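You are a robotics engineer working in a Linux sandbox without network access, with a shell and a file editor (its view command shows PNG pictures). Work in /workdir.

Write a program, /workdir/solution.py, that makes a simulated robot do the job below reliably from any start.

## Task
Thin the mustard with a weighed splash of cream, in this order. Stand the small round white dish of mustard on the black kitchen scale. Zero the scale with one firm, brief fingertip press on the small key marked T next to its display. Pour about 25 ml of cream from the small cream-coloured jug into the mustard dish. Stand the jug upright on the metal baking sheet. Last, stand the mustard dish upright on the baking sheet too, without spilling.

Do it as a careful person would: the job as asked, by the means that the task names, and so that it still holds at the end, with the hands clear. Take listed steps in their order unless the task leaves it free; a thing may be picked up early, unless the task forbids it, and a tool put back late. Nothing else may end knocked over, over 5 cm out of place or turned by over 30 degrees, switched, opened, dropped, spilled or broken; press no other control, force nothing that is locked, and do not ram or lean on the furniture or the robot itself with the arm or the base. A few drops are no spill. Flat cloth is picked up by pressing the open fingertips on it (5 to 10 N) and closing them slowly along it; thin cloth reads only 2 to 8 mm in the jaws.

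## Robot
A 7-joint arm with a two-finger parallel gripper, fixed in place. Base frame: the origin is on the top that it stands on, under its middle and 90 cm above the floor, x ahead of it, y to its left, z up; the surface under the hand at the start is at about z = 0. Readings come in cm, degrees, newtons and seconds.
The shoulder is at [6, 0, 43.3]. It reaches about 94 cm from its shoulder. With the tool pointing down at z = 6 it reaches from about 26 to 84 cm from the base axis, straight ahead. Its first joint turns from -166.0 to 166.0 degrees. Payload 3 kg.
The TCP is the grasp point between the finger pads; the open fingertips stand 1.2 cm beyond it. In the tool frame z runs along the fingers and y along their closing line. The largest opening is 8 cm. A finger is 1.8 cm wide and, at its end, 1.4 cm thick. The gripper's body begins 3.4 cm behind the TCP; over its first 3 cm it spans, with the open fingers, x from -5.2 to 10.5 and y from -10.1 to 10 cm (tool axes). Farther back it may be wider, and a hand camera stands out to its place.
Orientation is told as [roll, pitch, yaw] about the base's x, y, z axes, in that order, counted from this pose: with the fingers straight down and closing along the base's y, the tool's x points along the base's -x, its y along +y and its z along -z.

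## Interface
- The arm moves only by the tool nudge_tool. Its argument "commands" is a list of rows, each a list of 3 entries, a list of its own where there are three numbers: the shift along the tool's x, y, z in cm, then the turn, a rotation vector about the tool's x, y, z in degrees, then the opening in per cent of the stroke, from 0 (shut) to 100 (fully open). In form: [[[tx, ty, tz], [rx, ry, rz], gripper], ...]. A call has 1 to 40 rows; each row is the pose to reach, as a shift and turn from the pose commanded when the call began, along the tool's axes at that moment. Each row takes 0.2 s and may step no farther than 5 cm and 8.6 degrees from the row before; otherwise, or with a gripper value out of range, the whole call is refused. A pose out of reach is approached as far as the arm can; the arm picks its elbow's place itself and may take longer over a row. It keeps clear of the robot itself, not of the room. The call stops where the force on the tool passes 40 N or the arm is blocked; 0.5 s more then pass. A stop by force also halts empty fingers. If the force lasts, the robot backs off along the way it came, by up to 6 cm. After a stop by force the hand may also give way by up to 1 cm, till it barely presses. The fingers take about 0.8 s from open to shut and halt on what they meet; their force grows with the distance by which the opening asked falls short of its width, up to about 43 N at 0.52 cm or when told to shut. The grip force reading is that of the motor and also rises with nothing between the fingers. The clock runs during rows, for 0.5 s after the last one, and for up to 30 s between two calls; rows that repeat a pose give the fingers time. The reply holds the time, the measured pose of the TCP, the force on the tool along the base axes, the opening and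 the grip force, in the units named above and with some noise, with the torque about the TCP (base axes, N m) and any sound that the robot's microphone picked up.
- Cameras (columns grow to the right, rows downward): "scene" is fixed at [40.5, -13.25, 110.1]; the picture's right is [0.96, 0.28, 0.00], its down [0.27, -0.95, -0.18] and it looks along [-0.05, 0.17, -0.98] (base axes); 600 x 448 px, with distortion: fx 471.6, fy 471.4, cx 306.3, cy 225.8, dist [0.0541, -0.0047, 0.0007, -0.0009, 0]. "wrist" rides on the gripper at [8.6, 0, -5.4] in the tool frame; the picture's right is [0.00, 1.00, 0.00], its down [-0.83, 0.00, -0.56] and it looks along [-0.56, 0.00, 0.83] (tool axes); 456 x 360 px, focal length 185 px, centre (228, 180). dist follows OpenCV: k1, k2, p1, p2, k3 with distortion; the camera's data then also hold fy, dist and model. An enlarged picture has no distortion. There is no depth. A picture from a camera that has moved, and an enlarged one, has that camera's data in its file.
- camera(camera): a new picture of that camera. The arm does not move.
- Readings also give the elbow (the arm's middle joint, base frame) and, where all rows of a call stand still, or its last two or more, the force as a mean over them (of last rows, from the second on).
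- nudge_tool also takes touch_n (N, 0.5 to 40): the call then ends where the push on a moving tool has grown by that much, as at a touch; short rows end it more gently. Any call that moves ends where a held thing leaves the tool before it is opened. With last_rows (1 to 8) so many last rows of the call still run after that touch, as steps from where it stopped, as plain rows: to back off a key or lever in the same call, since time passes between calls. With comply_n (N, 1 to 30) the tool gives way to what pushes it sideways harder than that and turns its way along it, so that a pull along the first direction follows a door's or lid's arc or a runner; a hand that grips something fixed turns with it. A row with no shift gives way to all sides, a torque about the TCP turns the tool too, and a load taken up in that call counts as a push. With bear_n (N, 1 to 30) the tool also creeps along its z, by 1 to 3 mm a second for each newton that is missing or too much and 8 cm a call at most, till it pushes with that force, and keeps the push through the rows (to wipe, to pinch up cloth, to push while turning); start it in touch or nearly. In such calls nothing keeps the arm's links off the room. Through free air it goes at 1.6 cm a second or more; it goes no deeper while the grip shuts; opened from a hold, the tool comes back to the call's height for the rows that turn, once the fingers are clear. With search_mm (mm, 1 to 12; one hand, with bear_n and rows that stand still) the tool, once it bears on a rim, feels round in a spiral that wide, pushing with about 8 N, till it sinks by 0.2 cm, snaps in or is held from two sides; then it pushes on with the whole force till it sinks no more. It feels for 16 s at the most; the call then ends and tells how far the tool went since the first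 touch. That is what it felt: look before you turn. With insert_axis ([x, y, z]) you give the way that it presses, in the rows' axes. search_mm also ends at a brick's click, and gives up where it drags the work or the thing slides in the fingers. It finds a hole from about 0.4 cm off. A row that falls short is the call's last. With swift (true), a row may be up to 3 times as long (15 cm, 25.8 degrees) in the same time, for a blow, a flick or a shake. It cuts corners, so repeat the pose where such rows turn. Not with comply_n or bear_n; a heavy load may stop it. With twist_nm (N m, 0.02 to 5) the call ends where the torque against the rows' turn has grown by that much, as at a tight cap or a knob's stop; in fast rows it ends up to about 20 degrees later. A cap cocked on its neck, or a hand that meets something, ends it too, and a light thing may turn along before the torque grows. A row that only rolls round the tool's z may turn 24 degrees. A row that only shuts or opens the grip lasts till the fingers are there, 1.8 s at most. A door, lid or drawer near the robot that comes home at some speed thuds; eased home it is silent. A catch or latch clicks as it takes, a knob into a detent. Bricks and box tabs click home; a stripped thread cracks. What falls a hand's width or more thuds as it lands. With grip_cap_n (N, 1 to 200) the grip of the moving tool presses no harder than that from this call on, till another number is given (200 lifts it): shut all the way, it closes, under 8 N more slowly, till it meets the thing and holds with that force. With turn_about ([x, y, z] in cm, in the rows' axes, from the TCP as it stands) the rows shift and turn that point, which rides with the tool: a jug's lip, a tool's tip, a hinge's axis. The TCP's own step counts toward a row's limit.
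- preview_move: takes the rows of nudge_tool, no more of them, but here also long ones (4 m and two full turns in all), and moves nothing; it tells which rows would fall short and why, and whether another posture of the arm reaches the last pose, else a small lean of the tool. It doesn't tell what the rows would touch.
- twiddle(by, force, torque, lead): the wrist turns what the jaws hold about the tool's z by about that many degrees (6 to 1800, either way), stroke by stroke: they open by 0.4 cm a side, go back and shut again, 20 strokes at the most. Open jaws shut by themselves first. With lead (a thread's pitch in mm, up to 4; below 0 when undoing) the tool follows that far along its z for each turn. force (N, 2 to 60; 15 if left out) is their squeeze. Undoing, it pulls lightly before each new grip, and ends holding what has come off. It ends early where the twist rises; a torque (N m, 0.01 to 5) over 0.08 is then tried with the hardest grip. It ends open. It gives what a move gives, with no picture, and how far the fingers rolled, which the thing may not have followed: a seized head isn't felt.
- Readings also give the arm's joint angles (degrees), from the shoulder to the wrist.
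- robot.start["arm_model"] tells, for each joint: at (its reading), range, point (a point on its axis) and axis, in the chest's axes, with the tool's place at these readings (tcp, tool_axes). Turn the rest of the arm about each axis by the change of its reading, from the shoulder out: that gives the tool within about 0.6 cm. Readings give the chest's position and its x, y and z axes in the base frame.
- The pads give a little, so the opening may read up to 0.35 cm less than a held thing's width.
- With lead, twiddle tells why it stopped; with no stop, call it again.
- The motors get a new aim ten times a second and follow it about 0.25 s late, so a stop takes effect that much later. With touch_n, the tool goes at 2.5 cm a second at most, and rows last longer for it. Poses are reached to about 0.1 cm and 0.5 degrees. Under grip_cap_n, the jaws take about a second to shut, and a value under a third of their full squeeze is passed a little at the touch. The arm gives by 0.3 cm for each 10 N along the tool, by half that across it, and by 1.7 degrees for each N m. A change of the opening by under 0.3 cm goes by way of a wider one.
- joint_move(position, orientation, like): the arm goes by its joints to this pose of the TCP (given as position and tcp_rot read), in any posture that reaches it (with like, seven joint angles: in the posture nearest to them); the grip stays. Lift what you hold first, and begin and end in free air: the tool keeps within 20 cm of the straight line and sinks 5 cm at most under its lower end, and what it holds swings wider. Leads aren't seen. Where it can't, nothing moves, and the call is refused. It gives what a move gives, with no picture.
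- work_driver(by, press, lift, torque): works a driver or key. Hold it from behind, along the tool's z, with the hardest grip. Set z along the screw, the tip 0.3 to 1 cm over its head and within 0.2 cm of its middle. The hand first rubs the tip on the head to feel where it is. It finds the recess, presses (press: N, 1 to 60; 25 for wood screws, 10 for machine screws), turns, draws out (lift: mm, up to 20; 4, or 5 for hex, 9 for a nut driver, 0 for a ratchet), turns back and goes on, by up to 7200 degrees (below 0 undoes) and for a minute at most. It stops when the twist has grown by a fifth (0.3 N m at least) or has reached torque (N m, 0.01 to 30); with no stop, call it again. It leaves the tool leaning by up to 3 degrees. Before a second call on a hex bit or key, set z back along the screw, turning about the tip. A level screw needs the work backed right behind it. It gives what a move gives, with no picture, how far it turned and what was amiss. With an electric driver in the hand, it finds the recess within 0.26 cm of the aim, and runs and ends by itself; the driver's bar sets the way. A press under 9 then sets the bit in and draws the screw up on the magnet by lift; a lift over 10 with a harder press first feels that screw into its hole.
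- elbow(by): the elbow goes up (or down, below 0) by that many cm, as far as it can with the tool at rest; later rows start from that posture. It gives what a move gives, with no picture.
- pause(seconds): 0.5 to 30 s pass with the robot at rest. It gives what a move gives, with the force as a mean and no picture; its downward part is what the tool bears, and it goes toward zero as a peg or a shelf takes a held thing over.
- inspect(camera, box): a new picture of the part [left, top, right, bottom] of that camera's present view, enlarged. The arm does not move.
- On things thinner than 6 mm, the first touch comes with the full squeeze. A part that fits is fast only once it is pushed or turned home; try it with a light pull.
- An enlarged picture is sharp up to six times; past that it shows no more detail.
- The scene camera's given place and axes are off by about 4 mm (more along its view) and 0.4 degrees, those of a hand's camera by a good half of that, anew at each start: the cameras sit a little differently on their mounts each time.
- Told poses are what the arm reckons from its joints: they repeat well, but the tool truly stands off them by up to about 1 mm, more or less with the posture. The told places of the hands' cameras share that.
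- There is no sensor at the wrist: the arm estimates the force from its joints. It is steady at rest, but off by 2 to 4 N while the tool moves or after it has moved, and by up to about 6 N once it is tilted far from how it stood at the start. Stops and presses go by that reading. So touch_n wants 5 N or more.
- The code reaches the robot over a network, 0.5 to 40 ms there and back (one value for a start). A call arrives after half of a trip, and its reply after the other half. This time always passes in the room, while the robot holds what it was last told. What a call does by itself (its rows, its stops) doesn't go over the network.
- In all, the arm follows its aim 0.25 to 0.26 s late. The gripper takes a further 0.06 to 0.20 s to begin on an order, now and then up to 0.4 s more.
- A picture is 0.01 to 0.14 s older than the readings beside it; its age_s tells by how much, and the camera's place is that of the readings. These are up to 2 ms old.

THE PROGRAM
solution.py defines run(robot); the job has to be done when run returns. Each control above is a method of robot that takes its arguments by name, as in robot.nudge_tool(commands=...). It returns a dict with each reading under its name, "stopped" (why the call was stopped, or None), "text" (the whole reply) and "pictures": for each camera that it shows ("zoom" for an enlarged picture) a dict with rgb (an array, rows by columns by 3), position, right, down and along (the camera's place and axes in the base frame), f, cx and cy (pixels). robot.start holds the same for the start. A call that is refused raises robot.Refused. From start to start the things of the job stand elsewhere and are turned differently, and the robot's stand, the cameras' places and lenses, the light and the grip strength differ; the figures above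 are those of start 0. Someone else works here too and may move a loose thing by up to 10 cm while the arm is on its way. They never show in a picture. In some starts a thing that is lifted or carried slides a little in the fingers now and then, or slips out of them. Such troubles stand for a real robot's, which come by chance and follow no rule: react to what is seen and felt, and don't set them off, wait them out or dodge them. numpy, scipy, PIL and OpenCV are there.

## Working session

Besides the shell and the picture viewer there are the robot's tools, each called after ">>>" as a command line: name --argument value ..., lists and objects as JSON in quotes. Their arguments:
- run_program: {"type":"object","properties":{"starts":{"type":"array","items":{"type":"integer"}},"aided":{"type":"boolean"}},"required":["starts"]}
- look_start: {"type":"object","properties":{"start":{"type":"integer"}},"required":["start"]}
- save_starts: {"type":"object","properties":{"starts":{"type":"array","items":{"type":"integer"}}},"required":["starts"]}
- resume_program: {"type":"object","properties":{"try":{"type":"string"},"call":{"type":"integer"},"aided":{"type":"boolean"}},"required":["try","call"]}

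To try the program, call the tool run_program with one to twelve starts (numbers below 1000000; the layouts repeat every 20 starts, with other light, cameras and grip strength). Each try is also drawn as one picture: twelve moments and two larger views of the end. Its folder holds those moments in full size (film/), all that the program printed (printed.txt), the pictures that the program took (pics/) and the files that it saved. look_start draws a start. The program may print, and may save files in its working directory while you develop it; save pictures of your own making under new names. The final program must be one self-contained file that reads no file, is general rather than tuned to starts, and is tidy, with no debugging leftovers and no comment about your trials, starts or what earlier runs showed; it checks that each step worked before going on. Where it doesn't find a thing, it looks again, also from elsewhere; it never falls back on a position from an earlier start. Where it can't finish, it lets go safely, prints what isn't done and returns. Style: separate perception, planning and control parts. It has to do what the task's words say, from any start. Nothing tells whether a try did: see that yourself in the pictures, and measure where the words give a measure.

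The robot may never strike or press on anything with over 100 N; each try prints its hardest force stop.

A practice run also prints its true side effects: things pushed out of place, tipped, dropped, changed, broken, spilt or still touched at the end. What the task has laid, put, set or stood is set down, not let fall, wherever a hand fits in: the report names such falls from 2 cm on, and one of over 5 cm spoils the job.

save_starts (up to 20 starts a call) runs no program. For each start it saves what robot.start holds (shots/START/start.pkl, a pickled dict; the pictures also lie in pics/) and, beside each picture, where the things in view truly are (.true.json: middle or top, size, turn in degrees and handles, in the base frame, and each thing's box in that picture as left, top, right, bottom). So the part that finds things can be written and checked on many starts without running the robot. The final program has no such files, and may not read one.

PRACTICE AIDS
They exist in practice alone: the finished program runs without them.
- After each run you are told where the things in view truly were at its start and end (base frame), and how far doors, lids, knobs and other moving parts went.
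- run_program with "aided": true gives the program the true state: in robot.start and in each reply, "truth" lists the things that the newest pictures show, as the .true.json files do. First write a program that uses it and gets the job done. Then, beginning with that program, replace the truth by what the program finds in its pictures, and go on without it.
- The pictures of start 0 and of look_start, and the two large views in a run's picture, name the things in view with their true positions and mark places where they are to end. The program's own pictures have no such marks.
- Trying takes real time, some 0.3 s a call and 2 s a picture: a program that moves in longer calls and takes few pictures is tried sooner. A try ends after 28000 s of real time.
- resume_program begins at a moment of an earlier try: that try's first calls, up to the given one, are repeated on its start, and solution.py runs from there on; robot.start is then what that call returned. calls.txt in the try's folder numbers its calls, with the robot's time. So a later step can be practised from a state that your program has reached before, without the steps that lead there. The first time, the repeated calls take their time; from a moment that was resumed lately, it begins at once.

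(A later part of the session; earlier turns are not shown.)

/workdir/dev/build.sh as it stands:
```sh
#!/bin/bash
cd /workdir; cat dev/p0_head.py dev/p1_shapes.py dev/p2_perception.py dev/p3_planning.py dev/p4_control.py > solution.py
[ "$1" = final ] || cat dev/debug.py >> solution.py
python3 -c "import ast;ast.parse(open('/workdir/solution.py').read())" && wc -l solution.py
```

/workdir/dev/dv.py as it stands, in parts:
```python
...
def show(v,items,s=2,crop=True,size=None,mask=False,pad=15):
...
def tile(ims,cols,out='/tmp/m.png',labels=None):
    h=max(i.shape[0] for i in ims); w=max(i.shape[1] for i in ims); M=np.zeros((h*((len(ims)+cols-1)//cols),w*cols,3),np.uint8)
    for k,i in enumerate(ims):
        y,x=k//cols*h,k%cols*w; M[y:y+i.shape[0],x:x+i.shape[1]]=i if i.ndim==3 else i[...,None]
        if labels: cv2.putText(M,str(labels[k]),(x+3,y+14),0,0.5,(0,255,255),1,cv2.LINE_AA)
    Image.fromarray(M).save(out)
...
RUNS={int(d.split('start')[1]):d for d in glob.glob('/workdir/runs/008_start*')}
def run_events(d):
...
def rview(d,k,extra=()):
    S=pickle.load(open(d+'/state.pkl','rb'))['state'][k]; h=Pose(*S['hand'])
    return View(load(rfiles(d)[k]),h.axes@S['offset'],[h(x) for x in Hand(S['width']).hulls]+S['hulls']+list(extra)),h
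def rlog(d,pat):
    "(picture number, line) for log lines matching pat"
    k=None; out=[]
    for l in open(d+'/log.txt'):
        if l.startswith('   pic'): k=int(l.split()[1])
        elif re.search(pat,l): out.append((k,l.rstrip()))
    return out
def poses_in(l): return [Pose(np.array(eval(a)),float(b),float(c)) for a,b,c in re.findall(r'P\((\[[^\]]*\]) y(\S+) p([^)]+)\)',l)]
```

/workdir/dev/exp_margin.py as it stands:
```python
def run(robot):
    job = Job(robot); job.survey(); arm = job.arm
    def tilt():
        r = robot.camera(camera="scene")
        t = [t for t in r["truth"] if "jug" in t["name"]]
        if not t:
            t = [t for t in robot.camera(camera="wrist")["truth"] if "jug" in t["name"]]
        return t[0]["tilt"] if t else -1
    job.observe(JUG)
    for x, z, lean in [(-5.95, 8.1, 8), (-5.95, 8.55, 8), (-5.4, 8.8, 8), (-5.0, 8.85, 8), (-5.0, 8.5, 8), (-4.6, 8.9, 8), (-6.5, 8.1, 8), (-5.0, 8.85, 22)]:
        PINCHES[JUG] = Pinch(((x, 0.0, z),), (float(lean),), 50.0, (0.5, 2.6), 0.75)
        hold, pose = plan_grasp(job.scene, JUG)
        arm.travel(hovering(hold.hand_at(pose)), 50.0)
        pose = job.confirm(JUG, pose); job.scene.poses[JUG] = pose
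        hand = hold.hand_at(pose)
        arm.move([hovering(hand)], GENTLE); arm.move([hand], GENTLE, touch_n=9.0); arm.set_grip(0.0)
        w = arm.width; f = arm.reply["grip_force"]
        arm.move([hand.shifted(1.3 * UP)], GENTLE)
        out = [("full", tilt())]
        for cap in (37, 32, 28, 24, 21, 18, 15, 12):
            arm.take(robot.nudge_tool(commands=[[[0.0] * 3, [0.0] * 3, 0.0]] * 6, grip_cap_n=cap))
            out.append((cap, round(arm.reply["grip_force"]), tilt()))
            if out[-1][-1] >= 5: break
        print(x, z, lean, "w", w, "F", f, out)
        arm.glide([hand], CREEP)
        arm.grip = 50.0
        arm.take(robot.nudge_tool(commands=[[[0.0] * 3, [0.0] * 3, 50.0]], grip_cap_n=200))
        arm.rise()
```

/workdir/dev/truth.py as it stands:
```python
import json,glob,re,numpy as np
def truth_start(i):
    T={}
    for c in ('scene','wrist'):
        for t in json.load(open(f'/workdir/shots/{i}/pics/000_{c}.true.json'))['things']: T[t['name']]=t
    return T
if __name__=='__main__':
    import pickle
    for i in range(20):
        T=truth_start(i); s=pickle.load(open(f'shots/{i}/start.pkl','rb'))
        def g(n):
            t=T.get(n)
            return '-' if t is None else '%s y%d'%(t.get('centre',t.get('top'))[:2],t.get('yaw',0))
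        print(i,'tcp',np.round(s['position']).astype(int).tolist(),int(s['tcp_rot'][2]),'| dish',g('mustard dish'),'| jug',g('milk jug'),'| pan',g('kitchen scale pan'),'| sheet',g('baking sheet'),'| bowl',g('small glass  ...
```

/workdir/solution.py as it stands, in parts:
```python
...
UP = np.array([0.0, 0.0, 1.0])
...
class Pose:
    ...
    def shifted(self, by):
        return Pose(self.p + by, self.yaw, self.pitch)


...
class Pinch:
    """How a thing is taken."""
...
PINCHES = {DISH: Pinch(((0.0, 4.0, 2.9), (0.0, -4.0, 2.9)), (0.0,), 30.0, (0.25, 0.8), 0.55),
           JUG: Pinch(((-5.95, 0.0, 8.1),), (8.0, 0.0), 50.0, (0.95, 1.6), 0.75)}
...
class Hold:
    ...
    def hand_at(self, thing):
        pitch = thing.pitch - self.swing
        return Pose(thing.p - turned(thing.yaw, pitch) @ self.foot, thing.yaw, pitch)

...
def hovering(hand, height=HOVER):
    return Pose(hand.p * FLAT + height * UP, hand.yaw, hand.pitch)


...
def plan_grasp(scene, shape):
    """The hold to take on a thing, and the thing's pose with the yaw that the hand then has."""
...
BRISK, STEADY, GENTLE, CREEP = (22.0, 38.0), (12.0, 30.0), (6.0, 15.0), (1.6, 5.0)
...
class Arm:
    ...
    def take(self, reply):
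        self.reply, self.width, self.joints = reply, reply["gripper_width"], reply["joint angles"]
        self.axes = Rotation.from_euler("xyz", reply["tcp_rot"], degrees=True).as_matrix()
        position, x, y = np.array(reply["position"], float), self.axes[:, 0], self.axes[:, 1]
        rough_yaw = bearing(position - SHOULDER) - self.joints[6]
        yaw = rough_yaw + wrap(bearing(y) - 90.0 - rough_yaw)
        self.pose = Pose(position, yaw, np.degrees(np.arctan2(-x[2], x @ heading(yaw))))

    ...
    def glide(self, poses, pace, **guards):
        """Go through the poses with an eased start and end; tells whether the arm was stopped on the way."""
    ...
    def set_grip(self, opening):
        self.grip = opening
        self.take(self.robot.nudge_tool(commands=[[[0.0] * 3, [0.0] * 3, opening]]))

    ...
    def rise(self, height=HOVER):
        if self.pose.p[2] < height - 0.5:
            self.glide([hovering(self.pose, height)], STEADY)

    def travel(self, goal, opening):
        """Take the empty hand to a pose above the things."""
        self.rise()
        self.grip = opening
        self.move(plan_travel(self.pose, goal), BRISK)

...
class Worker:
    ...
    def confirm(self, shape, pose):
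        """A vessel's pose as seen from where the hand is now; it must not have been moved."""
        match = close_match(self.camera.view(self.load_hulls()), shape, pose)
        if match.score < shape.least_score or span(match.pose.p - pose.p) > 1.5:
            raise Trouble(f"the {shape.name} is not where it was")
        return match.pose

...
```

>>> run_program --starts '[49]' --aided true

```text
start 49: the program crashed; ended at 167 s after 134 calls; force stops 0; side effects: none; picture: runs/012_start49/film.png
truly, at the start (base frame, cm): mustard dish middle [66.0, 37.1, 1.6], turned 170.0 degrees; kitchen scale pan top [54.8, 22.0, 1.8], turned -90.0 degrees; kitchen scale tare button middle [44.4, 16.5, 1.9], slid to -0.0 (shut 0.0, open 0.2); milk jug middle [28.0, 31.0, 5.0], turned -104.0 degrees; baking sheet top [53.2, -9.2, 0.4], turned -177.0 degrees; baking sheet middle [53.2, -9.2, 0.9], turned -177.0 degrees; kitchen scale middle [53.0, 22.0, 0.9], turned -90.0 degrees; whisk middle [25.0, -5.5, 2.7], turned -87.0 degrees; spoon middle [24.5, 16.5, 0.9], turned 6.0 degrees; tongs middle [18.9, -6.2, 1.5], turned -92.0 degrees
truly, at the end (base frame, cm): mustard dish middle [66.0, 37.1, 1.6], turned 170.0 degrees; kitchen scale pan top [54.8, 22.0, 1.8], turned -90.0 degrees; kitchen scale tare button middle [44.4, 16.5, 1.9], slid to -0.0 (shut 0.0, open 0.2); milk jug middle [27.3, 29.7, 5.0], turned -106.0 degrees; baking sheet top [53.2, -9.2, 0.4], turned -177.0 degrees; spoon middle [24.5, 16.5, 0.9], turned 6.0 degrees; teaspoon middle [22.5, 12.0, 0.7], turned -2.0 degrees; kitchen scale middle [53.0, 22.0, 0.9], turned -90.0 degrees; whisk middle [25.0, -5.5, 2.7], turned -87.0 degrees; tongs middle [18.9,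 -6.2, 1.5], turned -92.0 degrees; small glass bowl middle [31.4, 60.8, 2.3], turned -90.0 degrees
truly, parts that move: kitchen scale tare button slides from 0 (shut) to 2 (open) mm: -0 at the start, -0 to -0 on the way, -0 at the end
-5.95 8.1 8 w 1.24 F 26.5 [('full', 1), (37, 27, 1), (32, 27, 1), (28, 28, 1), (24, 27, 1), (21, 27, 1), (18, 16, 10)]
-5.95 8.55 8 w 1.24 F 26.6 [('full', 1), (37, 27, 1), (32, 27, 1), (28, 27, 1), (24, 28, 1), (21, 27, 1), (18, 16, 10)]
-5.4 8.8 8 w 1.24 F 27.1 [('full', 1), (37, 27, 1), (32, 27, 1), (28, 27, 1), (24, 27, 1), (21, 27, 1), (18, 16, 12)]
-5.0 8.85 8 w 1.31 F 27.1 [('full', 15), (37, 27, 15)]
-5.0 8.5 8 w 1.36 F 27.3 [('full', 14), (37, 27, 14)]
-4.6 8.9 8 w 1.54 F 27.5 [('full', 15), (37, 27, 15)]
-6.5 8.1 8 w 1.24 F 27.2 [('full', 0), (37, 27, 0), (32, 27, 0), (28, 27, 0), (24, 27, 0), (21, 27, 0), (18, 16, 9)]
Traceback (most recent call last):
  File "solution.py", line 1221, in run
    arm.move([hovering(hand)], GENTLE); arm.move([hand], GENTLE, touch_n=9.0); arm.set_grip(0.0)
                                        ~~~~~~~~^^^^^^^^^^^^^^^^^^^^^^^^^^^^^
  File "solution.py", line 848, in move
    raise Trouble("the arm fell short of its aim")
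<run_path>.Trouble: the arm fell short of its aim
```

```bash
cd /workdir; ls runs/008_start0 runs/011_start50; head -12 runs/011_start50/calls.txt; grep -h "grip\|F " runs/00[2-6]*/printed.txt | head -8 | cut -c1-200; for d in runs/008_* runs/007_*; do echo $d $(sed -n '8,9p' $d/log.txt 2>/dev/null| cut -c1-150); done | head -5
```

```text
runs/008_start0:
calls.txt
film
film.png
log.txt
pics
printed.txt
solution.py

runs/011_start50:
calls.txt
film
film.png
log.txt
pics
printed.txt
solution.py
state.pkl
1 2.7 s nudge_tool
2 2.7 s camera
3 11.9 s nudge_tool
4 13.9 s joint_move
5 13.9 s camera
6 24.1 s nudge_tool
7 24.1 s camera
8 29.2 s nudge_tool
9 29.3 s camera
10 30.4 s nudge_tool
11 35.7 s nudge_tool
12 36.9 s nudge_tool
dict_keys(['stopped', 'text', 'time', 'position', 'tcp_rot', 'contact_force', 'ft_torque', 'gripper_width', 'grip_force', 'joint angles', 'elbow', 'chest position', 'chest axes', 'truth', 'pictures', 
gripper_width: 7.99
grip_force: 0.1
dict_keys(['stopped', 'text', 'time', 'position', 'tcp_rot', 'contact_force', 'ft_torque', 'gripper_width', 'grip_force', 'joint angles', 'elbow', "joints allow a turn about the tool's z of", 'chest p
{'time': 4.7, 'position': [56.32, 35.82, 16.39], 'tcp_rot': [0.3, 34.2, 30.0], 'contact_force': [-2.6, 0.5, 2.6], 'ft_torque': [-0.28, -0.23, -0.22], 'gripper_width': 7.99, 'grip_force': 0.1, 'joint a
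{'time': 6.7, 'position': [53.76, 14.21, 20.61], 'tcp_rot': [-0.3, 33.4, 0.0], 'contact_force': [-0.7, -0.3, 1.8], 'ft_torque': [-0.08, 0.09, -0.16], 'gripper_width': 7.99, 'grip_force': 0.1, 'joint a
{'time': 8.7, 'position': [44.37, 33.83, 14.4], 'tcp_rot': [0.4, -14.8, -0.3], 'contact_force': [0.2, 1.0, 2.1], 'ft_torque': [-0.14, 0.11, 0.08], 'gripper_width': 7.99, 'grip_force': 0.0, 'joint angl
{'time': 12.4, 'position': [30.05, 30.07, 30.0], 'tcp_rot': [0.3, 0.2, -60.1], 'contact_force': [0.5, -1.3, 1.0], 'ft_torque': [0.07, 0.12, 0.18], 'gripper_width': 7.99, 'grip_force': 0.2, 'joint angl
runs/008_start0 18.9 put touch [56.9 21. 4.7] w 0.46 g 42.7 q [39, 46, -13, 119, 30, 18, 1] inhand [-0.1 -3.9 1.3] tilt 0 yawrel 150 stopped in row 5: the force 19.8 open [56.8 21. 4.7] w 2.37 g 0.1 q [39, 46, -13, 119, 30, 18, 1] inhand [-0.1 -3.9 1.3] tilt 0 yawrel 150
runs/008_start10 19.6 put touch [56.8 16. 4.7] w 0.53 g 39.6 q [-9, 47, 21, 120, -47, 21, 51] inhand [-0.1 -4. 1.3] tilt 0 yawrel 245 stopped in row 5: the force 20.6 open [56.8 16. 4.7] w 2.41 g 0.1 q [-9, 47, 21, 120, -47, 21, 51] inhand [-0.1 -4. 1.3] tilt 0 yawrel 245
runs/008_start11 19.1 put touch [56.8 26. 4.7] w 0.53 g 42.2 q [21, 46, 5, 116, -12, 19, 36] inhand [ 0. -3.9 1.3] tilt 0 yawrel 291 stopped in row 5: the force 20.0 open [56.8 26. 4.7] w 2.42 g 0.1 q [21, 46, 5, 116, -12, 19, 36] inhand [ 0. -3.9 1.3] tilt 0 yawrel 291
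runs/008_start12 21.2 put touch [56.9 13. 4.7] w 0.51 g 26.6 q [32, 44, -13, 123, 34, 16, -11] inhand [-0.1 3.9 1.3] tilt 0 yawrel 6 stopped in row 5: the force 22.1 open [56.8 13. 4.7] w 2.4 g 0.0 q [32, 44, -13, 124, 34, 16, -11] inhand [-0.1 3.9 1.3] tilt 0 yawrel 6
runs/008_start13 18.9 put touch [ 52.9 -27.5 4.7] w 0.53 g 28.1 q [-18, 45, -9, 120, 24, 16, -3] inhand [0.1 4. 1.3] tilt 0 yawrel 245 stopped in row 5: the force 19.8 open [ 52.9 -27.5 4.6] w 2.44 g 0.0 q [-18, 45, -9, 120, 24, 16, -3] inhand [0.1 4. 1.3] tilt 0 yawrel 245
```

```bash
cd /workdir; for d in runs/008_* ; do echo "$d $(grep -o ' g [0-9.]*' $d/log.txt | sort -k2 -n | tail -1) jug tilts: $(grep -E 'w 1\.[12]' $d/log.txt | grep -o 'tilt [0-9-]*' | awk '{printf "%s ",$2}' | cut -c1-120)"; done; grep -E 'w 1\.[12]' runs/008_start12/log.txt | cut -c1-170 | head -40
```

```text
runs/008_start0  g 43.8 jug tilts: 0 0 1 0  35  52 62 63 64 65 66 67 35 1 0 0 0 
runs/008_start10  g 40.8 jug tilts: 0 1 0 0  35  52 62 63 64 65 66 67 36 0 1 0 0 
runs/008_start11  g 42.3 jug tilts: 0 0 0 0  35  52 62 63 64 65 66 67 35 0 0 0 0 
runs/008_start12  g 27.5 jug tilts: 0 1 1 0  35  52 62 64 64 65 66 67 35 0 1 0 0 
runs/008_start13  g 28.5 jug tilts: 0 0 0 0  35  52 62 63 64 65 66 67 36 0 0 0 0 
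runs/008_start14  g 27.5 jug tilts: 0 0 0 4  39  56 66 67 68 69 70 71 41 5 10 3 0 
runs/008_start15  g 28.6 jug tilts: 0 0 14 14 14  49  67 77 77 78 80 81 82 49 15 14 5 0 
runs/008_start2  g 28.6 jug tilts: 0 1 8 9  54  71 81 82 83 84 86 86 55 19 35 
runs/008_start4  g 43.4 jug tilts: 0 1 1 0 1  38  55 65 66 67 68 69 70 38 3 3 3 3 
runs/008_start6  g 31.3 jug tilts: 
runs/008_start8  g 42.6 jug tilts: 0 0 9 8 9  46  63 73 74 75 76 77 78 46 11 11 9 0 
runs/008_start9  g 31.5 jug tilts: 0 
 40.6 shut [ 9.9 42.3  8.6] w 1.24 g 26.8 q [88, 29, -2, 147, 9, 4, 99]  inhand [-4.  -0.1  3.5] tilt 0 yawrel 180  
 42.5 lift [10.  42.3 12.5] w 1.24 g 26.4 q [89, 22, -3, 149, 8, 10, 99]  inhand [-4.  -0.1  3.6] tilt 1 yawrel 180  
 48.2 carry [39.7 12.  14.6] w 1.24 g 27.4 q [1, 12, 12, 161, -23, 7, -21]  inhand [-4.  -0.   3.5] tilt 1 yawrel 179  
 51.0 carry [46.9  0.9 13.4] w 1.24 g 27.2 q [-15, 19, 12, 152, -22, 10, -40]  inhand [-4.   0.   3.5] tilt 0 yawrel 180  
 55.7 tilt [52.   9.1 15.9] w 1.24 g 27.1 q [10, 29, 8, 122, -29, 62, -18]  inhand [-4.  -0.1  3.6] tilt 35 yawrel 180  
 59.4 tilt [52.9 10.5 15.8] w 1.24 g 26.8 q [17, 40, 7, 106, -31, 83, -16]  inhand [-4.  -0.   3.5] tilt 52 yawrel 179  
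 61.9 pour 62.0 [53.5 11.6 15.9] w 1.24 g 27.3 q [21, 48, 6, 96, -31, 96, -17]  inhand [-4.  -0.   3.5] tilt 62 yawrel 180  
 64.5 pour 63.0 [53.7 11.7 16. ] w 1.24 g 26.9 q [21, 48, 5, 94, -31, 97, -17]  inhand [-4.  -0.   3.6] tilt 64 yawrel 180  
 67.2 pour 64.0 [53.6 11.8 16.1] w 1.24 g 26.8 q [22, 49, 5, 94, -32, 98, -17]  inhand [-4.  -0.1  3.6] tilt 64 yawrel 179  
 69.8 pour 65.0 [53.8 12.  16.2] w 1.24 g 27.1 q [22, 50, 5, 92, -32, 100, -18]  inhand [-4.  -0.   3.6] tilt 65 yawrel 180  
 72.5 pour 66.0 [53.9 12.  16.2] w 1.24 g 26.7 q [22, 50, 5, 91, -32, 101, -17]  inhand [-4.  -0.1  3.6] tilt 66 yawrel 179  
 75.1 pour 67.0 [53.9 12.2 16.4] w 1.24 g 27.5 q [23, 51, 5, 90, -32, 102, -18]  inhand [-4.1 -0.1  3.5] tilt 67 yawrel 179  
 80.2 back [52.   9.  15.9] w 1.24 g 26.4 q [10, 29, 8, 122, -29, 62, -18]  inhand [-4.  -0.1  3.6] tilt 35 yawrel 180  
 83.9 back [47.   0.9 13.4] w 1.24 g 26.5 q [-15, 19, 12, 152, -21, 10, -41]  inhand [-4.  -0.1  3.5] tilt 0 yawrel 180  
 87.4 carry [33.6 -9.5 12.9] w 1.24 g 27.1 q [-18, 12, -3, 172, -6, -4, -15]  inhand [-4.  -0.   3.6] tilt 1 yawrel 180  
 89.1 put [33.6 -9.5  9.5] w 1.24 g 27.0 q [-18, 22, -2, 169, -6, -11, -15]  inhand [-4.  -0.1  3.6] tilt 0 yawrel 180  
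 90.5 put touch [33.6 -9.4  9. ] w 1.24 g 26.9 q [-18, 24, -3, 168, -5, -12, -15]  inhand [-4.  -0.   3.6] tilt 0 yawrel 180 stopped in row 4: the force on the tool chang
```

```bash
cd /workdir; for n in 2 8 14 15 4; do grep -E 'w (1\.[12]|0\.[3-6])' runs/008_start$n/log.txt | sed -E 's/ q \[[^]]*\]//' | awk -v n=$n '{k=$0; sub(/.*inhand/,"",k); sub(/tilt.*/,"",k); print n, $0}' | grep -v " pour " | sed -E 's/\[ *[-0-9. ]*\] w/w/; s/ yawrel.*//; s/  +/ /g' | awk '{printf "%s | ", substr($0,index($0,$3))} END {print ""}' | sed -e 's/inhand //g' -e 's/ g [0-9.]*//g'| fold -w 230; echo; done
python3 - <<'E'
s=open('/workdir/dev/exp_margin.py').read()
i=s.index('    for x, z, lean in')
s=s[:i]+'''    for x, z, lean in [(-5.95, 8.1, 8), (-5.95, 8.55, 8), (-5.55, 8.7, 8), (-6.4, 8.3, 8), (-6.5, 7.8, 8), (-6.85, 7.5, 8), (-5.6, 8.3, 8), (-6.2, 8.3, 0)]:
        PINCHES[JUG] = Pinch(((x, 0.0, z),), (float(lean),), 50.0, (0.5, 2.6), 0.75)
        hold, pose = plan_grasp(job.scene, JUG)
        arm.travel(hovering(hold.hand_at(pose)), 50.0)
        pose = job.confirm(JUG, pose); job.scene.poses[JUG] = pose
        hand = hold.hand_at(pose)
        arm.glide([hovering(hand)], GENTLE); arm.glide([hand], GENTLE, touch_n=9.0)
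        out = []
        for cap in (25, 23, 21, 19, 17, 15, 13, 11):
            arm.grip = 0.0
            arm.take(robot.nudge_tool(commands=[[[0.0] * 3, [0.0] * 3, 0.0]] * 8, grip_cap_n=cap))
            arm.glide([hand.shifted(1.0 * UP)], GENTLE)
            out.append((cap, round(arm.reply["grip_force"], 1), tilt()))
            w = arm.width
            arm.glide([hand], CREEP)
            arm.set_grip(35.0)
            if out[-1][-1] >= 6: break
        print(x, z, lean, "w", w, out)
        arm.set_grip(50.0)
        arm.rise()
'''
open('/workdir/dev/exp_margin.py','w').write(s)
E
dev/build.sh final; cat dev/exp_margin.py >> solution.py
```

```text
shut w 0.53 [ 0.1 -3.9 1.3] tilt 0 | lift w 0.53 [ 0. -3.9 1.3] tilt 0 | carry w 0.53 [ 0. -3.9 1.4] tilt 0 | put w 0.53 [ 0. -3.9 1.3] tilt 0 | put touch w 0.53 [ 0.1 -3.9 1.3] tilt 0 | shut w 1.26 [-3.8 0. 3.5] tilt 0 | lift w 1
.26 [-3.8 0. 3.6] tilt 1 | carry w 1.26 [-3.3 0. 4. ] tilt 8 | carry w 1.26 [-3.3 -0. 4. ] tilt 9 | tilt w 1.26 [-2.5 0.1 4.5] tilt 54 | tilt w 1.26 [-2.6 -0. 4.5] tilt 71 | back w 1.26 [-2.5 -0. 4.4] tilt 55 | back w 1.26 [-2.5 0
. 4.5] tilt 19 | carry w 1.26 [-1.2 0. 4.9] tilt 35 | shut w 0.53 [-0.1 4. 1.3] tilt 0 | lift w 0.53 [-0. 4. 1.4] tilt 0 | carry w 0.53 [-0. 4. 1.3] tilt 0 | put w 0.53 [-0. 3.9 1.4] tilt 0 | put touch w 0.53 [-0.1 3.9 1.3] tilt 0
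 | 

shut w 0.44 [0.1 3.9 1.3] tilt 0 | lift w 0.44 [0.1 3.9 1.4] tilt 1 | carry w 0.42 [0. 3.9 1.4] tilt 1 | put w 0.42 [0. 3.9 1.4] tilt 1 | put touch w 0.42 [-0. 3.9 1.4] tilt 0 | shut w 1.25 [-3.8 -0. 3.5] tilt 0 | lift w 1.25 [-3.
8 -0. 3.5] tilt 0 | carry w 1.25 [-3.3 -0.1 4. ] tilt 9 | carry w 1.25 [-3.3 -0. 4. ] tilt 8 | carry w 1.25 [-3.3 -0. 4. ] tilt 9 | tilt w 1.25 [-3.6 -0. 4.2] tilt 46 | tilt w 1.25 [-3.5 -0.1 4.2] tilt 63 | back w 1.25 [-3.5 -0. 4
.2] tilt 46 | back w 1.25 [-3.6 -0. 4.2] tilt 11 | carry w 1.25 [-3.5 -0. 4.2] tilt 11 | put w 1.25 [-3.6 -0. 4.1] tilt 9 | put touch w 1.25 [-4.3 0. 3.4] tilt 0 | shut w 0.44 [-0. 3.9 1.3] tilt 0 | lift w 0.44 [0. 3.9 1.3] tilt 0
 | carry w 0.44 [0.1 3.9 1.3] tilt 1 | put w 0.44 [-0. 3.9 1.4] tilt 0 | put touch w 0.44 [0. 3.9 1.4] tilt 0 | 

shut w 0.53 [-0.1 3.9 1.3] tilt 0 | lift w 0.53 [-0.1 4. 1.3] tilt 1 | carry w 0.53 [0. 4. 1.4] tilt 0 | put w 0.53 [0.1 4.1 1.4] tilt 0 | put touch w 0.53 [0.1 4.1 1.3] tilt 0 | shut w 1.26 [-4. 0. 3.4] tilt 0 | lift w 1.26 [-4. 
0. 3.5] tilt 0 | carry w 1.26 [-4.2 0. 3.4] tilt 0 | carry w 1.26 [-4. -0. 3.7] tilt 4 | tilt w 1.26 [-4. -0. 3.7] tilt 39 | tilt w 1.26 [-3.9 0.1 3.6] tilt 56 | back w 1.26 [-4.1 0. 4. ] tilt 41 | back w 1.26 [-4.1 0. 4. ] tilt 5
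 | carry w 1.26 [-3.7 0.1 4.4] tilt 10 | put w 1.26 [-4.2 0.1 4. ] tilt 3 | put touch w 1.26 [-4.4 0.1 3.7] tilt 0 | shut w 0.55 [-0.1 4. 1.4] tilt 0 | lift w 0.55 [0. 4. 1.4] tilt 0 | carry w 0.55 [-0.2 3.9 1.4] tilt 1 | put w 0.
55 [-0.2 3.9 1.4] tilt 0 | put touch w 0.55 [-0.1 4. 1.3] tilt 0 | 

shut w 0.5 [ 0. -3.9 1.3] tilt 0 | shut w 1.24 [-3.8 -0.1 3.5] tilt 0 | lift w 1.24 [-3.9 0. 3.5] tilt 0 | carry w 1.24 [-3. -0. 4.1] tilt 14 | carry w 1.24 [-2.9 -0. 4.1] tilt 14 | carry w 1.24 [-3. -0. 4.1] tilt 14 | tilt w 1.24
 [-3.2 -0. 4.4] tilt 49 | tilt w 1.24 [-3.2 -0. 4.4] tilt 67 | back w 1.24 [-3.2 -0. 4.4] tilt 49 | back w 1.24 [-3.1 -0. 4.5] tilt 15 | carry w 1.24 [-3.1 -0. 4.4] tilt 14 | put w 1.24 [-3.8 -0.1 4. ] tilt 5 | put touch w 1.24 [-
4.2 0. 3.6] tilt 0 | 

shut w 0.48 [0.1 3.9 1.3] tilt 0 | lift w 0.48 [0.1 4. 1.4] tilt 1 | carry w 0.48 [0.1 3.9 1.4] tilt 0 | put w 0.48 [0.1 3.9 1.4] tilt 0 | put touch w 0.48 [0. 3.9 1.3] tilt 0 | shut w 1.24 [-3.9 -0. 3.5] tilt 0 | lift w 1.24 [-3.
9 -0.1 3.5] tilt 1 | carry w 1.24 [-3.8 0. 3.6] tilt 1 | carry w 1.24 [-3.9 -0.1 3.6] tilt 0 | carry w 1.24 [-3.8 -0. 3.5] tilt 1 | tilt w 1.24 [-3.7 -0. 3.7] tilt 38 | tilt w 1.24 [-3.7 -0. 3.8] tilt 55 | back w 1.24 [-3.7 -0. 3.
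8] tilt 38 | back w 1.24 [-3.7 -0. 3.8] tilt 3 | carry w 1.24 [-3.7 0. 3.7] tilt 3 | put w 1.24 [-3.7 0. 3.7] tilt 3 | put touch w 1.24 [-3.7 0. 3.8] tilt 3 | shut w 0.51 [0. 3.9 1.3] tilt 0 | lift w 0.51 [0. 3.9 1.4] tilt 1 | car
ry w 0.4 [0. 3.9 1.9] tilt 0 | put w 0.4 [-0. 3.9 2. ] tilt 0 | put touch w 0.4 [0. 3.9 1.9] tilt 1 | 

1203 solution.py
```

>>> run_program --starts '[49]' --aided true

```text
start 49: the program ran to its end; ended at 304 s after 209 calls; force stops 0; side effects: none; picture: runs/013_start49/film.png
truly, at the start (base frame, cm): mustard dish middle [66.0, 37.1, 1.6], turned 170.0 degrees; kitchen scale pan top [54.8, 22.0, 1.8], turned -90.0 degrees; kitchen scale tare button middle [44.4, 16.5, 1.9], slid to -0.0 (shut 0.0, open 0.2); milk jug middle [28.0, 31.0, 5.0], turned -104.0 degrees; baking sheet top [53.2, -9.2, 0.4], turned -177.0 degrees; baking sheet middle [53.2, -9.2, 0.9], turned -177.0 degrees; kitchen scale middle [53.0, 22.0, 0.9], turned -90.0 degrees; whisk middle [25.0, -5.5, 2.7], turned -87.0 degrees; spoon middle [24.5, 16.5, 0.9], turned 6.0 degrees; tongs middle [18.9, -6.2, 1.5], turned -92.0 degrees
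truly, at the end (base frame, cm): mustard dish middle [66.0, 37.1, 1.6], turned 170.0 degrees; kitchen scale pan top [54.8, 22.0, 1.8], turned -90.0 degrees; kitchen scale tare button middle [44.4, 16.5, 1.9], slid to -0.0 (shut 0.0, open 0.2); milk jug middle [27.5, 29.0, 5.0], turned -105.0 degrees; baking sheet top [53.2, -9.2, 0.4], turned -177.0 degrees; spoon middle [24.5, 16.5, 0.9], turned 6.0 degrees; teaspoon middle [22.5, 12.0, 0.7], turned -2.0 degrees; kitchen scale middle [53.0, 22.0, 0.9], turned -90.0 degrees; whisk middle [25.0, -5.5, 2.7], turned -87.0 degrees; tongs middle [18.9, -6.2, 1.5], turned -92.0 degrees; small glass bowl middle [31.4, 60.8, 2.3], turned -90.0 degrees
truly, parts that move: kitchen scale tare button slides from 0 (shut) to 2 (open) mm: -0 at the start, -0 to -0 on the way, -0 at the end
-5.95 8.1 8 w 1.27 [(25, 27.0, 0), (23, 19.6, 1), (21, 19.3, 0), (19, 14.8, 0), (17, 15.1, 1), (15, 13.4, 3), (13, 13.8, 7)]
-5.95 8.55 8 w 1.27 [(25, 27.8, 0), (23, 20.2, 6)]
-5.55 8.7 8 w 1.27 [(25, 26.7, 0), (23, 19.7, 8)]
-6.4 8.3 8 w 1.27 [(25, 27.0, 1), (23, 20.5, 6)]
-6.5 7.8 8 w 1.27 [(25, 27.0, 0), (23, 20.0, 2), (21, 20.7, 3), (19, 16.3, 6)]
-6.85 7.5 8 w 1.27 [(25, 26.7, 1), (23, 20.1, 7)]
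-5.6 8.3 8 w 1.27 [(25, 27.3, 1), (23, 20.4, 1), (21, 20.4, 2), (19, 14.5, 6)]
-6.2 8.3 0 w 1.27 [(25, 27.0, 1), (23, 20.6, 2), (21, 20.0, 3), (19, 15.3, 4), (17, 16.0, 4), (15, 16.7, 5), (13, 12.9, 4), (11, 9.5, 7)]
```

```bash
cd /workdir; python3 - <<'E'
import re
s=open('/workdir/dev/exp_margin.py').read()
s=re.sub(r'for x, z, lean in \[.*\]:','for x, z, lean in [(-5.95, 7.85, 8), (-5.95, 7.6, 8), (-6.2, 7.9, 8), (-5.7, 8.0, 8), (-5.7, 7.75, 8), (-6.2, 7.6, 8), (-5.95, 8.1, 0), (-5.95, 7.85, 0), (-5.95, 8.25, 8), (-5.95, 8.1, 8)]:',s)
s=s.replace('(25, 23, 21, 19, 17, 15, 13, 11)','(25, 23, 19, 15, 13, 11, 9)')
open('/workdir/dev/exp_margin.py','w').write(s)
E
dev/build.sh final; cat dev/exp_margin.py >> solution.py
```

```text
1203 solution.py
```

>>> run_program --starts '[49]' --aided true

```text
start 49: the program ran to its end; ended at 323 s after 216 calls; force stops 1, the hardest at 40 N; side effects: none; picture: runs/014_start49/film.png
truly, at the start (base frame, cm): mustard dish middle [66.0, 37.1, 1.6], turned 170.0 degrees; kitchen scale pan top [54.8, 22.0, 1.8], turned -90.0 degrees; kitchen scale tare button middle [44.4, 16.5, 1.9], slid to -0.0 (shut 0.0, open 0.2); milk jug middle [28.0, 31.0, 5.0], turned -104.0 degrees; baking sheet top [53.2, -9.2, 0.4], turned -177.0 degrees; baking sheet middle [53.2, -9.2, 0.9], turned -177.0 degrees; kitchen scale middle [53.0, 22.0, 0.9], turned -90.0 degrees; whisk middle [25.0, -5.5, 2.7], turned -87.0 degrees; spoon middle [24.5, 16.5, 0.9], turned 6.0 degrees; tongs middle [18.9, -6.2, 1.5], turned -92.0 degrees
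truly, at the end (base frame, cm): mustard dish middle [66.0, 37.1, 1.6], turned 170.0 degrees; kitchen scale pan top [54.8, 22.0, 1.8], turned -90.0 degrees; kitchen scale tare button middle [44.4, 16.5, 1.9], slid to -0.0 (shut 0.0, open 0.2); milk jug middle [27.2, 27.7, 5.0], turned -106.0 degrees; baking sheet top [53.2, -9.2, 0.4], turned -177.0 degrees; spoon middle [24.5, 16.5, 0.9], turned 6.0 degrees; teaspoon middle [22.5, 12.0, 0.7], turned -2.0 degrees; whisk middle [25.0, -5.5, 2.7], turned -87.0 degrees; kitchen scale middle [53.0, 22.0, 0.9], turned -90.0 degrees; tongs middle [18.9, -6.2, 1.5], turned -92.0 degrees; small glass bowl middle [31.4, 60.8, 2.3], turned -90.0 degrees; baking sheet middle [53.2, -9.2, 0.9], turned -177.0 degrees
truly, parts that move: kitchen scale tare button slides from 0 (shut) to 2 (open) mm: -0 at the start, -0 to -0 on the way, -0 at the end
-5.95 7.85 8 w 1.27 [(25, 27.0, 2), (23, 20.1, 1), (19, 16.1, 4), (15, 13.4, 6)]
-5.95 7.6 8 w 1.24 [(25, 27.0, 7)]
-6.2 7.9 8 w 1.27 [(25, 27.0, 0), (23, 19.9, 1), (19, 14.7, 7)]
-5.7 8.0 8 w 1.27 [(25, 26.6, 0), (23, 20.3, 0), (19, 14.9, 2), (15, 14.1, 3), (13, 13.3, 4), (11, 11.0, 3), (9, 9.8, 7)]
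-5.7 7.75 8 w 1.24 [(25, 27.2, 8)]
-6.2 7.6 8 w 1.24 [(25, 26.8, 6)]
-5.95 8.1 0 w 1.27 [(25, 26.7, 0), (23, 19.5, 0), (19, 14.8, 5), (15, 14.2, 2), (13, 13.7, 3), (11, 8.8, 3), (9, 8.5, 4)]
-5.95 7.85 0 w 1.24 [(25, 27.0, 7)]
-5.95 8.25 8 w 1.27 [(25, 26.9, 0), (23, 20.1, 0), (19, 14.7, 7)]
-5.95 8.1 8 w 1.24 [(25, 27.0, 1), (23, 20.1, 7)]
```

```bash
cd /workdir; cp dev/solution_v3.py solution.py; cat > /tmp/t7.py <<'E'
exec(open('/workdir/dev/dv.py').read())
ims=[];lab=[]
d='runs/011_start58'
for k,l in rlog(d,'held_pose view mustard')[-8:]:
    v,h=rview(d,k); a,b=poses_in(l); sc=re.search(r' s([-\d.]+) sh',l).group(1)
    im=show(v,[(DISH,b)],s=2,crop=False)[200:720,60:620]
    ims.append(cv2.resize(im,None,fx=0.7,fy=0.7,interpolation=cv2.INTER_AREA)); lab.append('%d z%.1f s%s'%(k,h.p[2]-b.p[2],sc))
tile(ims,4,labels=lab)
E
python3 /tmp/t7.py
```

```text
(no output)
```

View /tmp/m.png

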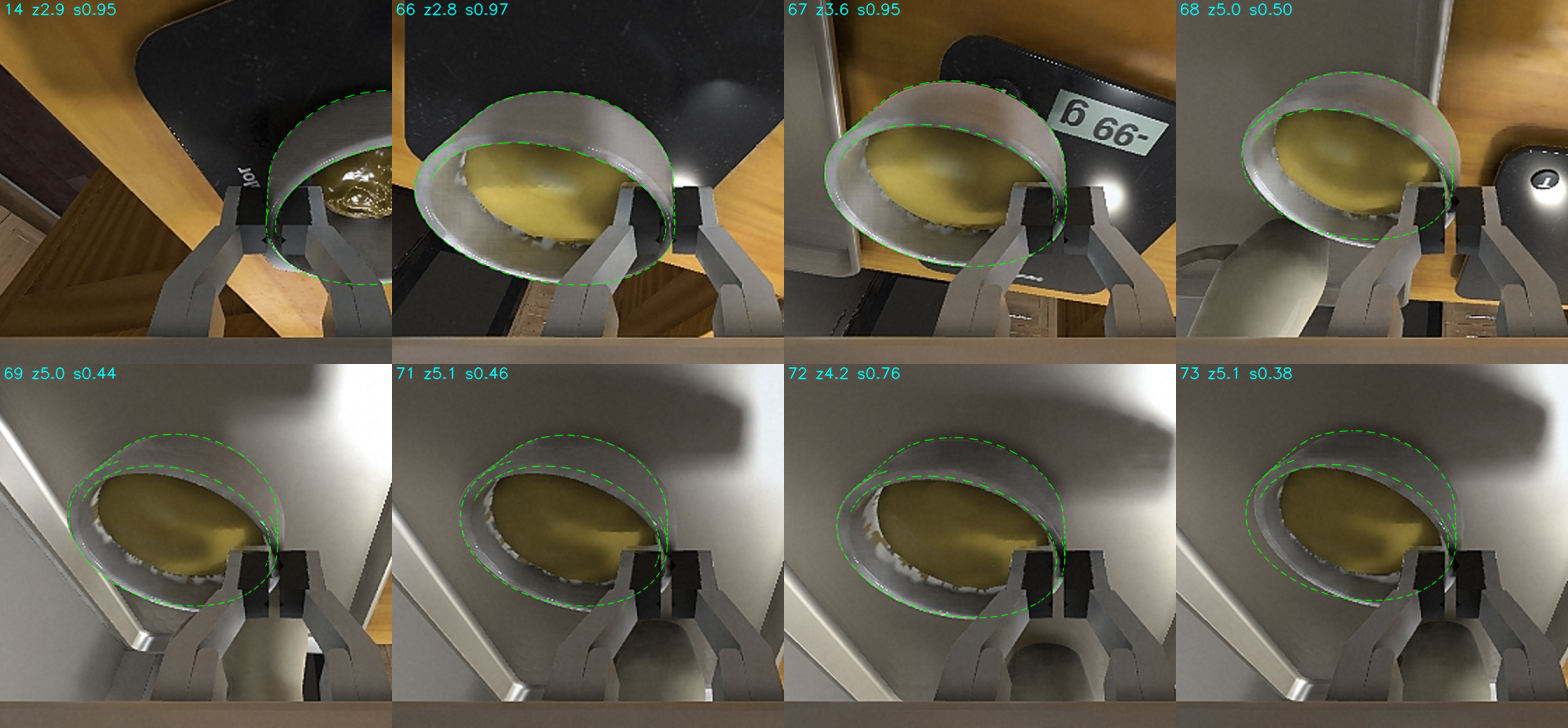

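```bash
cd /workdir; sed -n 1,40p dev/t_hand.py | cut -c1-200; grep -n "inhand" dev/aided1.py | cut -c1-260; python3 - <<'E'
exec(open('/workdir/dev/dv.py').read())
n=0
for s,d in sorted(RUNS.items()):
    ev=run_events(d); print(s,[l.split()[1] for f,l in ev if re.search(r'w 1\.[12]',l) and 'wrist' in f])
E
```

```text
exec(open('/workdir/dev/dv.py').read())
import pickle
OFF=pickle.load(open('/workdir/dev/off.pkl','rb')); ims=[];labs=[]
for i in sorted(RUNS):
    if i==6: continue
    d=RUNS[i]; prev=None; out={'jug':[],'dish':[]}
    for f,l in run_events(d):
        m=re.search(r'inhand \[([^\]]*)\] tilt (\d+)',l); tag=l[6:l.index('[')].strip(); w=float(re.search(r' w (\S+)',l)[1])
        if not m or 'wrist' not in f or w<0.3 or tag[:7] in('pour 63','pour 64','pour 65','pour 66'): continue
        v,t=wview(f,OFF[i],w); tr=np.array(m[1].split(),float); n='jug' if w>1 else 'dish'; sh=JUG if w>1 else DISH
        if tag=='shut': prev=(np.array([5.8,0,-8.45]) if w>1 else np.array([0,4*np.sign(tr[1]),-2.9]),0.)
        st=Pose(t(prev[0]),t.yaw,t.pitch+prev[1]); t0=time.time()
        M=held_pose(v,sh,st,t.p); prev=(t.own(M.pose.p),M.pose.pitch-t.pitch)
        c=t.own(M.pose(np.array([-1.87,0,5.] if w>1 else [0,0,1.55])))*[-1,1,-1]; e=np.linalg.norm(c-tr); de=abs(M.pose.pitch)-float(m[2])
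        out[n].append('%.1f/%+.0f/%.2f'%(e,de,M.score))
        if e>0.35 or abs(de)>2.2: ims.append(show(v,[(sh,M.pose)],size=330,mask=True)); labs.append(f'{i} {tag} {m[2]}')
    print(i,'J',' '.join(out['jug']),'  D',' '.join(out['dish']))
tile(ims[:14],7,labels=labs)
58:                if n==st['held']: s+=' inhand %s tilt %s yawrel %.0f'%(np.round(a.R.T@(c-a.p),1),T[n]['tilt'],(T[n]['yaw']-st['yaw'])%360)
0 ['shut', 'lift', 'carry', 'pour', 'pour', 'pour', 'pour', 'pour', 'pour', 'back', 'carry']
2 ['shut', 'lift', 'carry', 'pour', 'pour', 'pour', 'pour', 'pour', 'pour', 'back', 'carry']
4 ['shut', 'lift', 'carry', 'pour', 'pour', 'pour', 'pour', 'pour', 'pour', 'back', 'carry']
6 []
8 ['shut', 'lift', 'carry', 'pour', 'pour', 'pour', 'pour', 'pour', 'pour', 'back', 'carry']
9 ['shut']
10 ['shut', 'lift', 'carry', 'pour', 'pour', 'pour', 'pour', 'pour', 'pour', 'back', 'carry']
11 ['shut', 'lift', 'carry', 'pour', 'pour', 'pour', 'pour', 'pour', 'pour', 'back', 'carry']
12 ['shut', 'lift', 'carry', 'pour', 'pour', 'pour', 'pour', 'pour', 'pour', 'back', 'carry']
13 ['shut', 'lift', 'carry', 'pour', 'pour', 'pour', 'pour', 'pour', 'pour', 'back', 'carry']
14 ['shut', 'lift', 'carry', 'pour', 'pour', 'pour', 'pour', 'pour', 'pour', 'back', 'carry']
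15 ['shut', 'lift', 'carry', 'pour', 'pour', 'pour', 'pour', 'pour', 'pour', 'back', 'carry']
```

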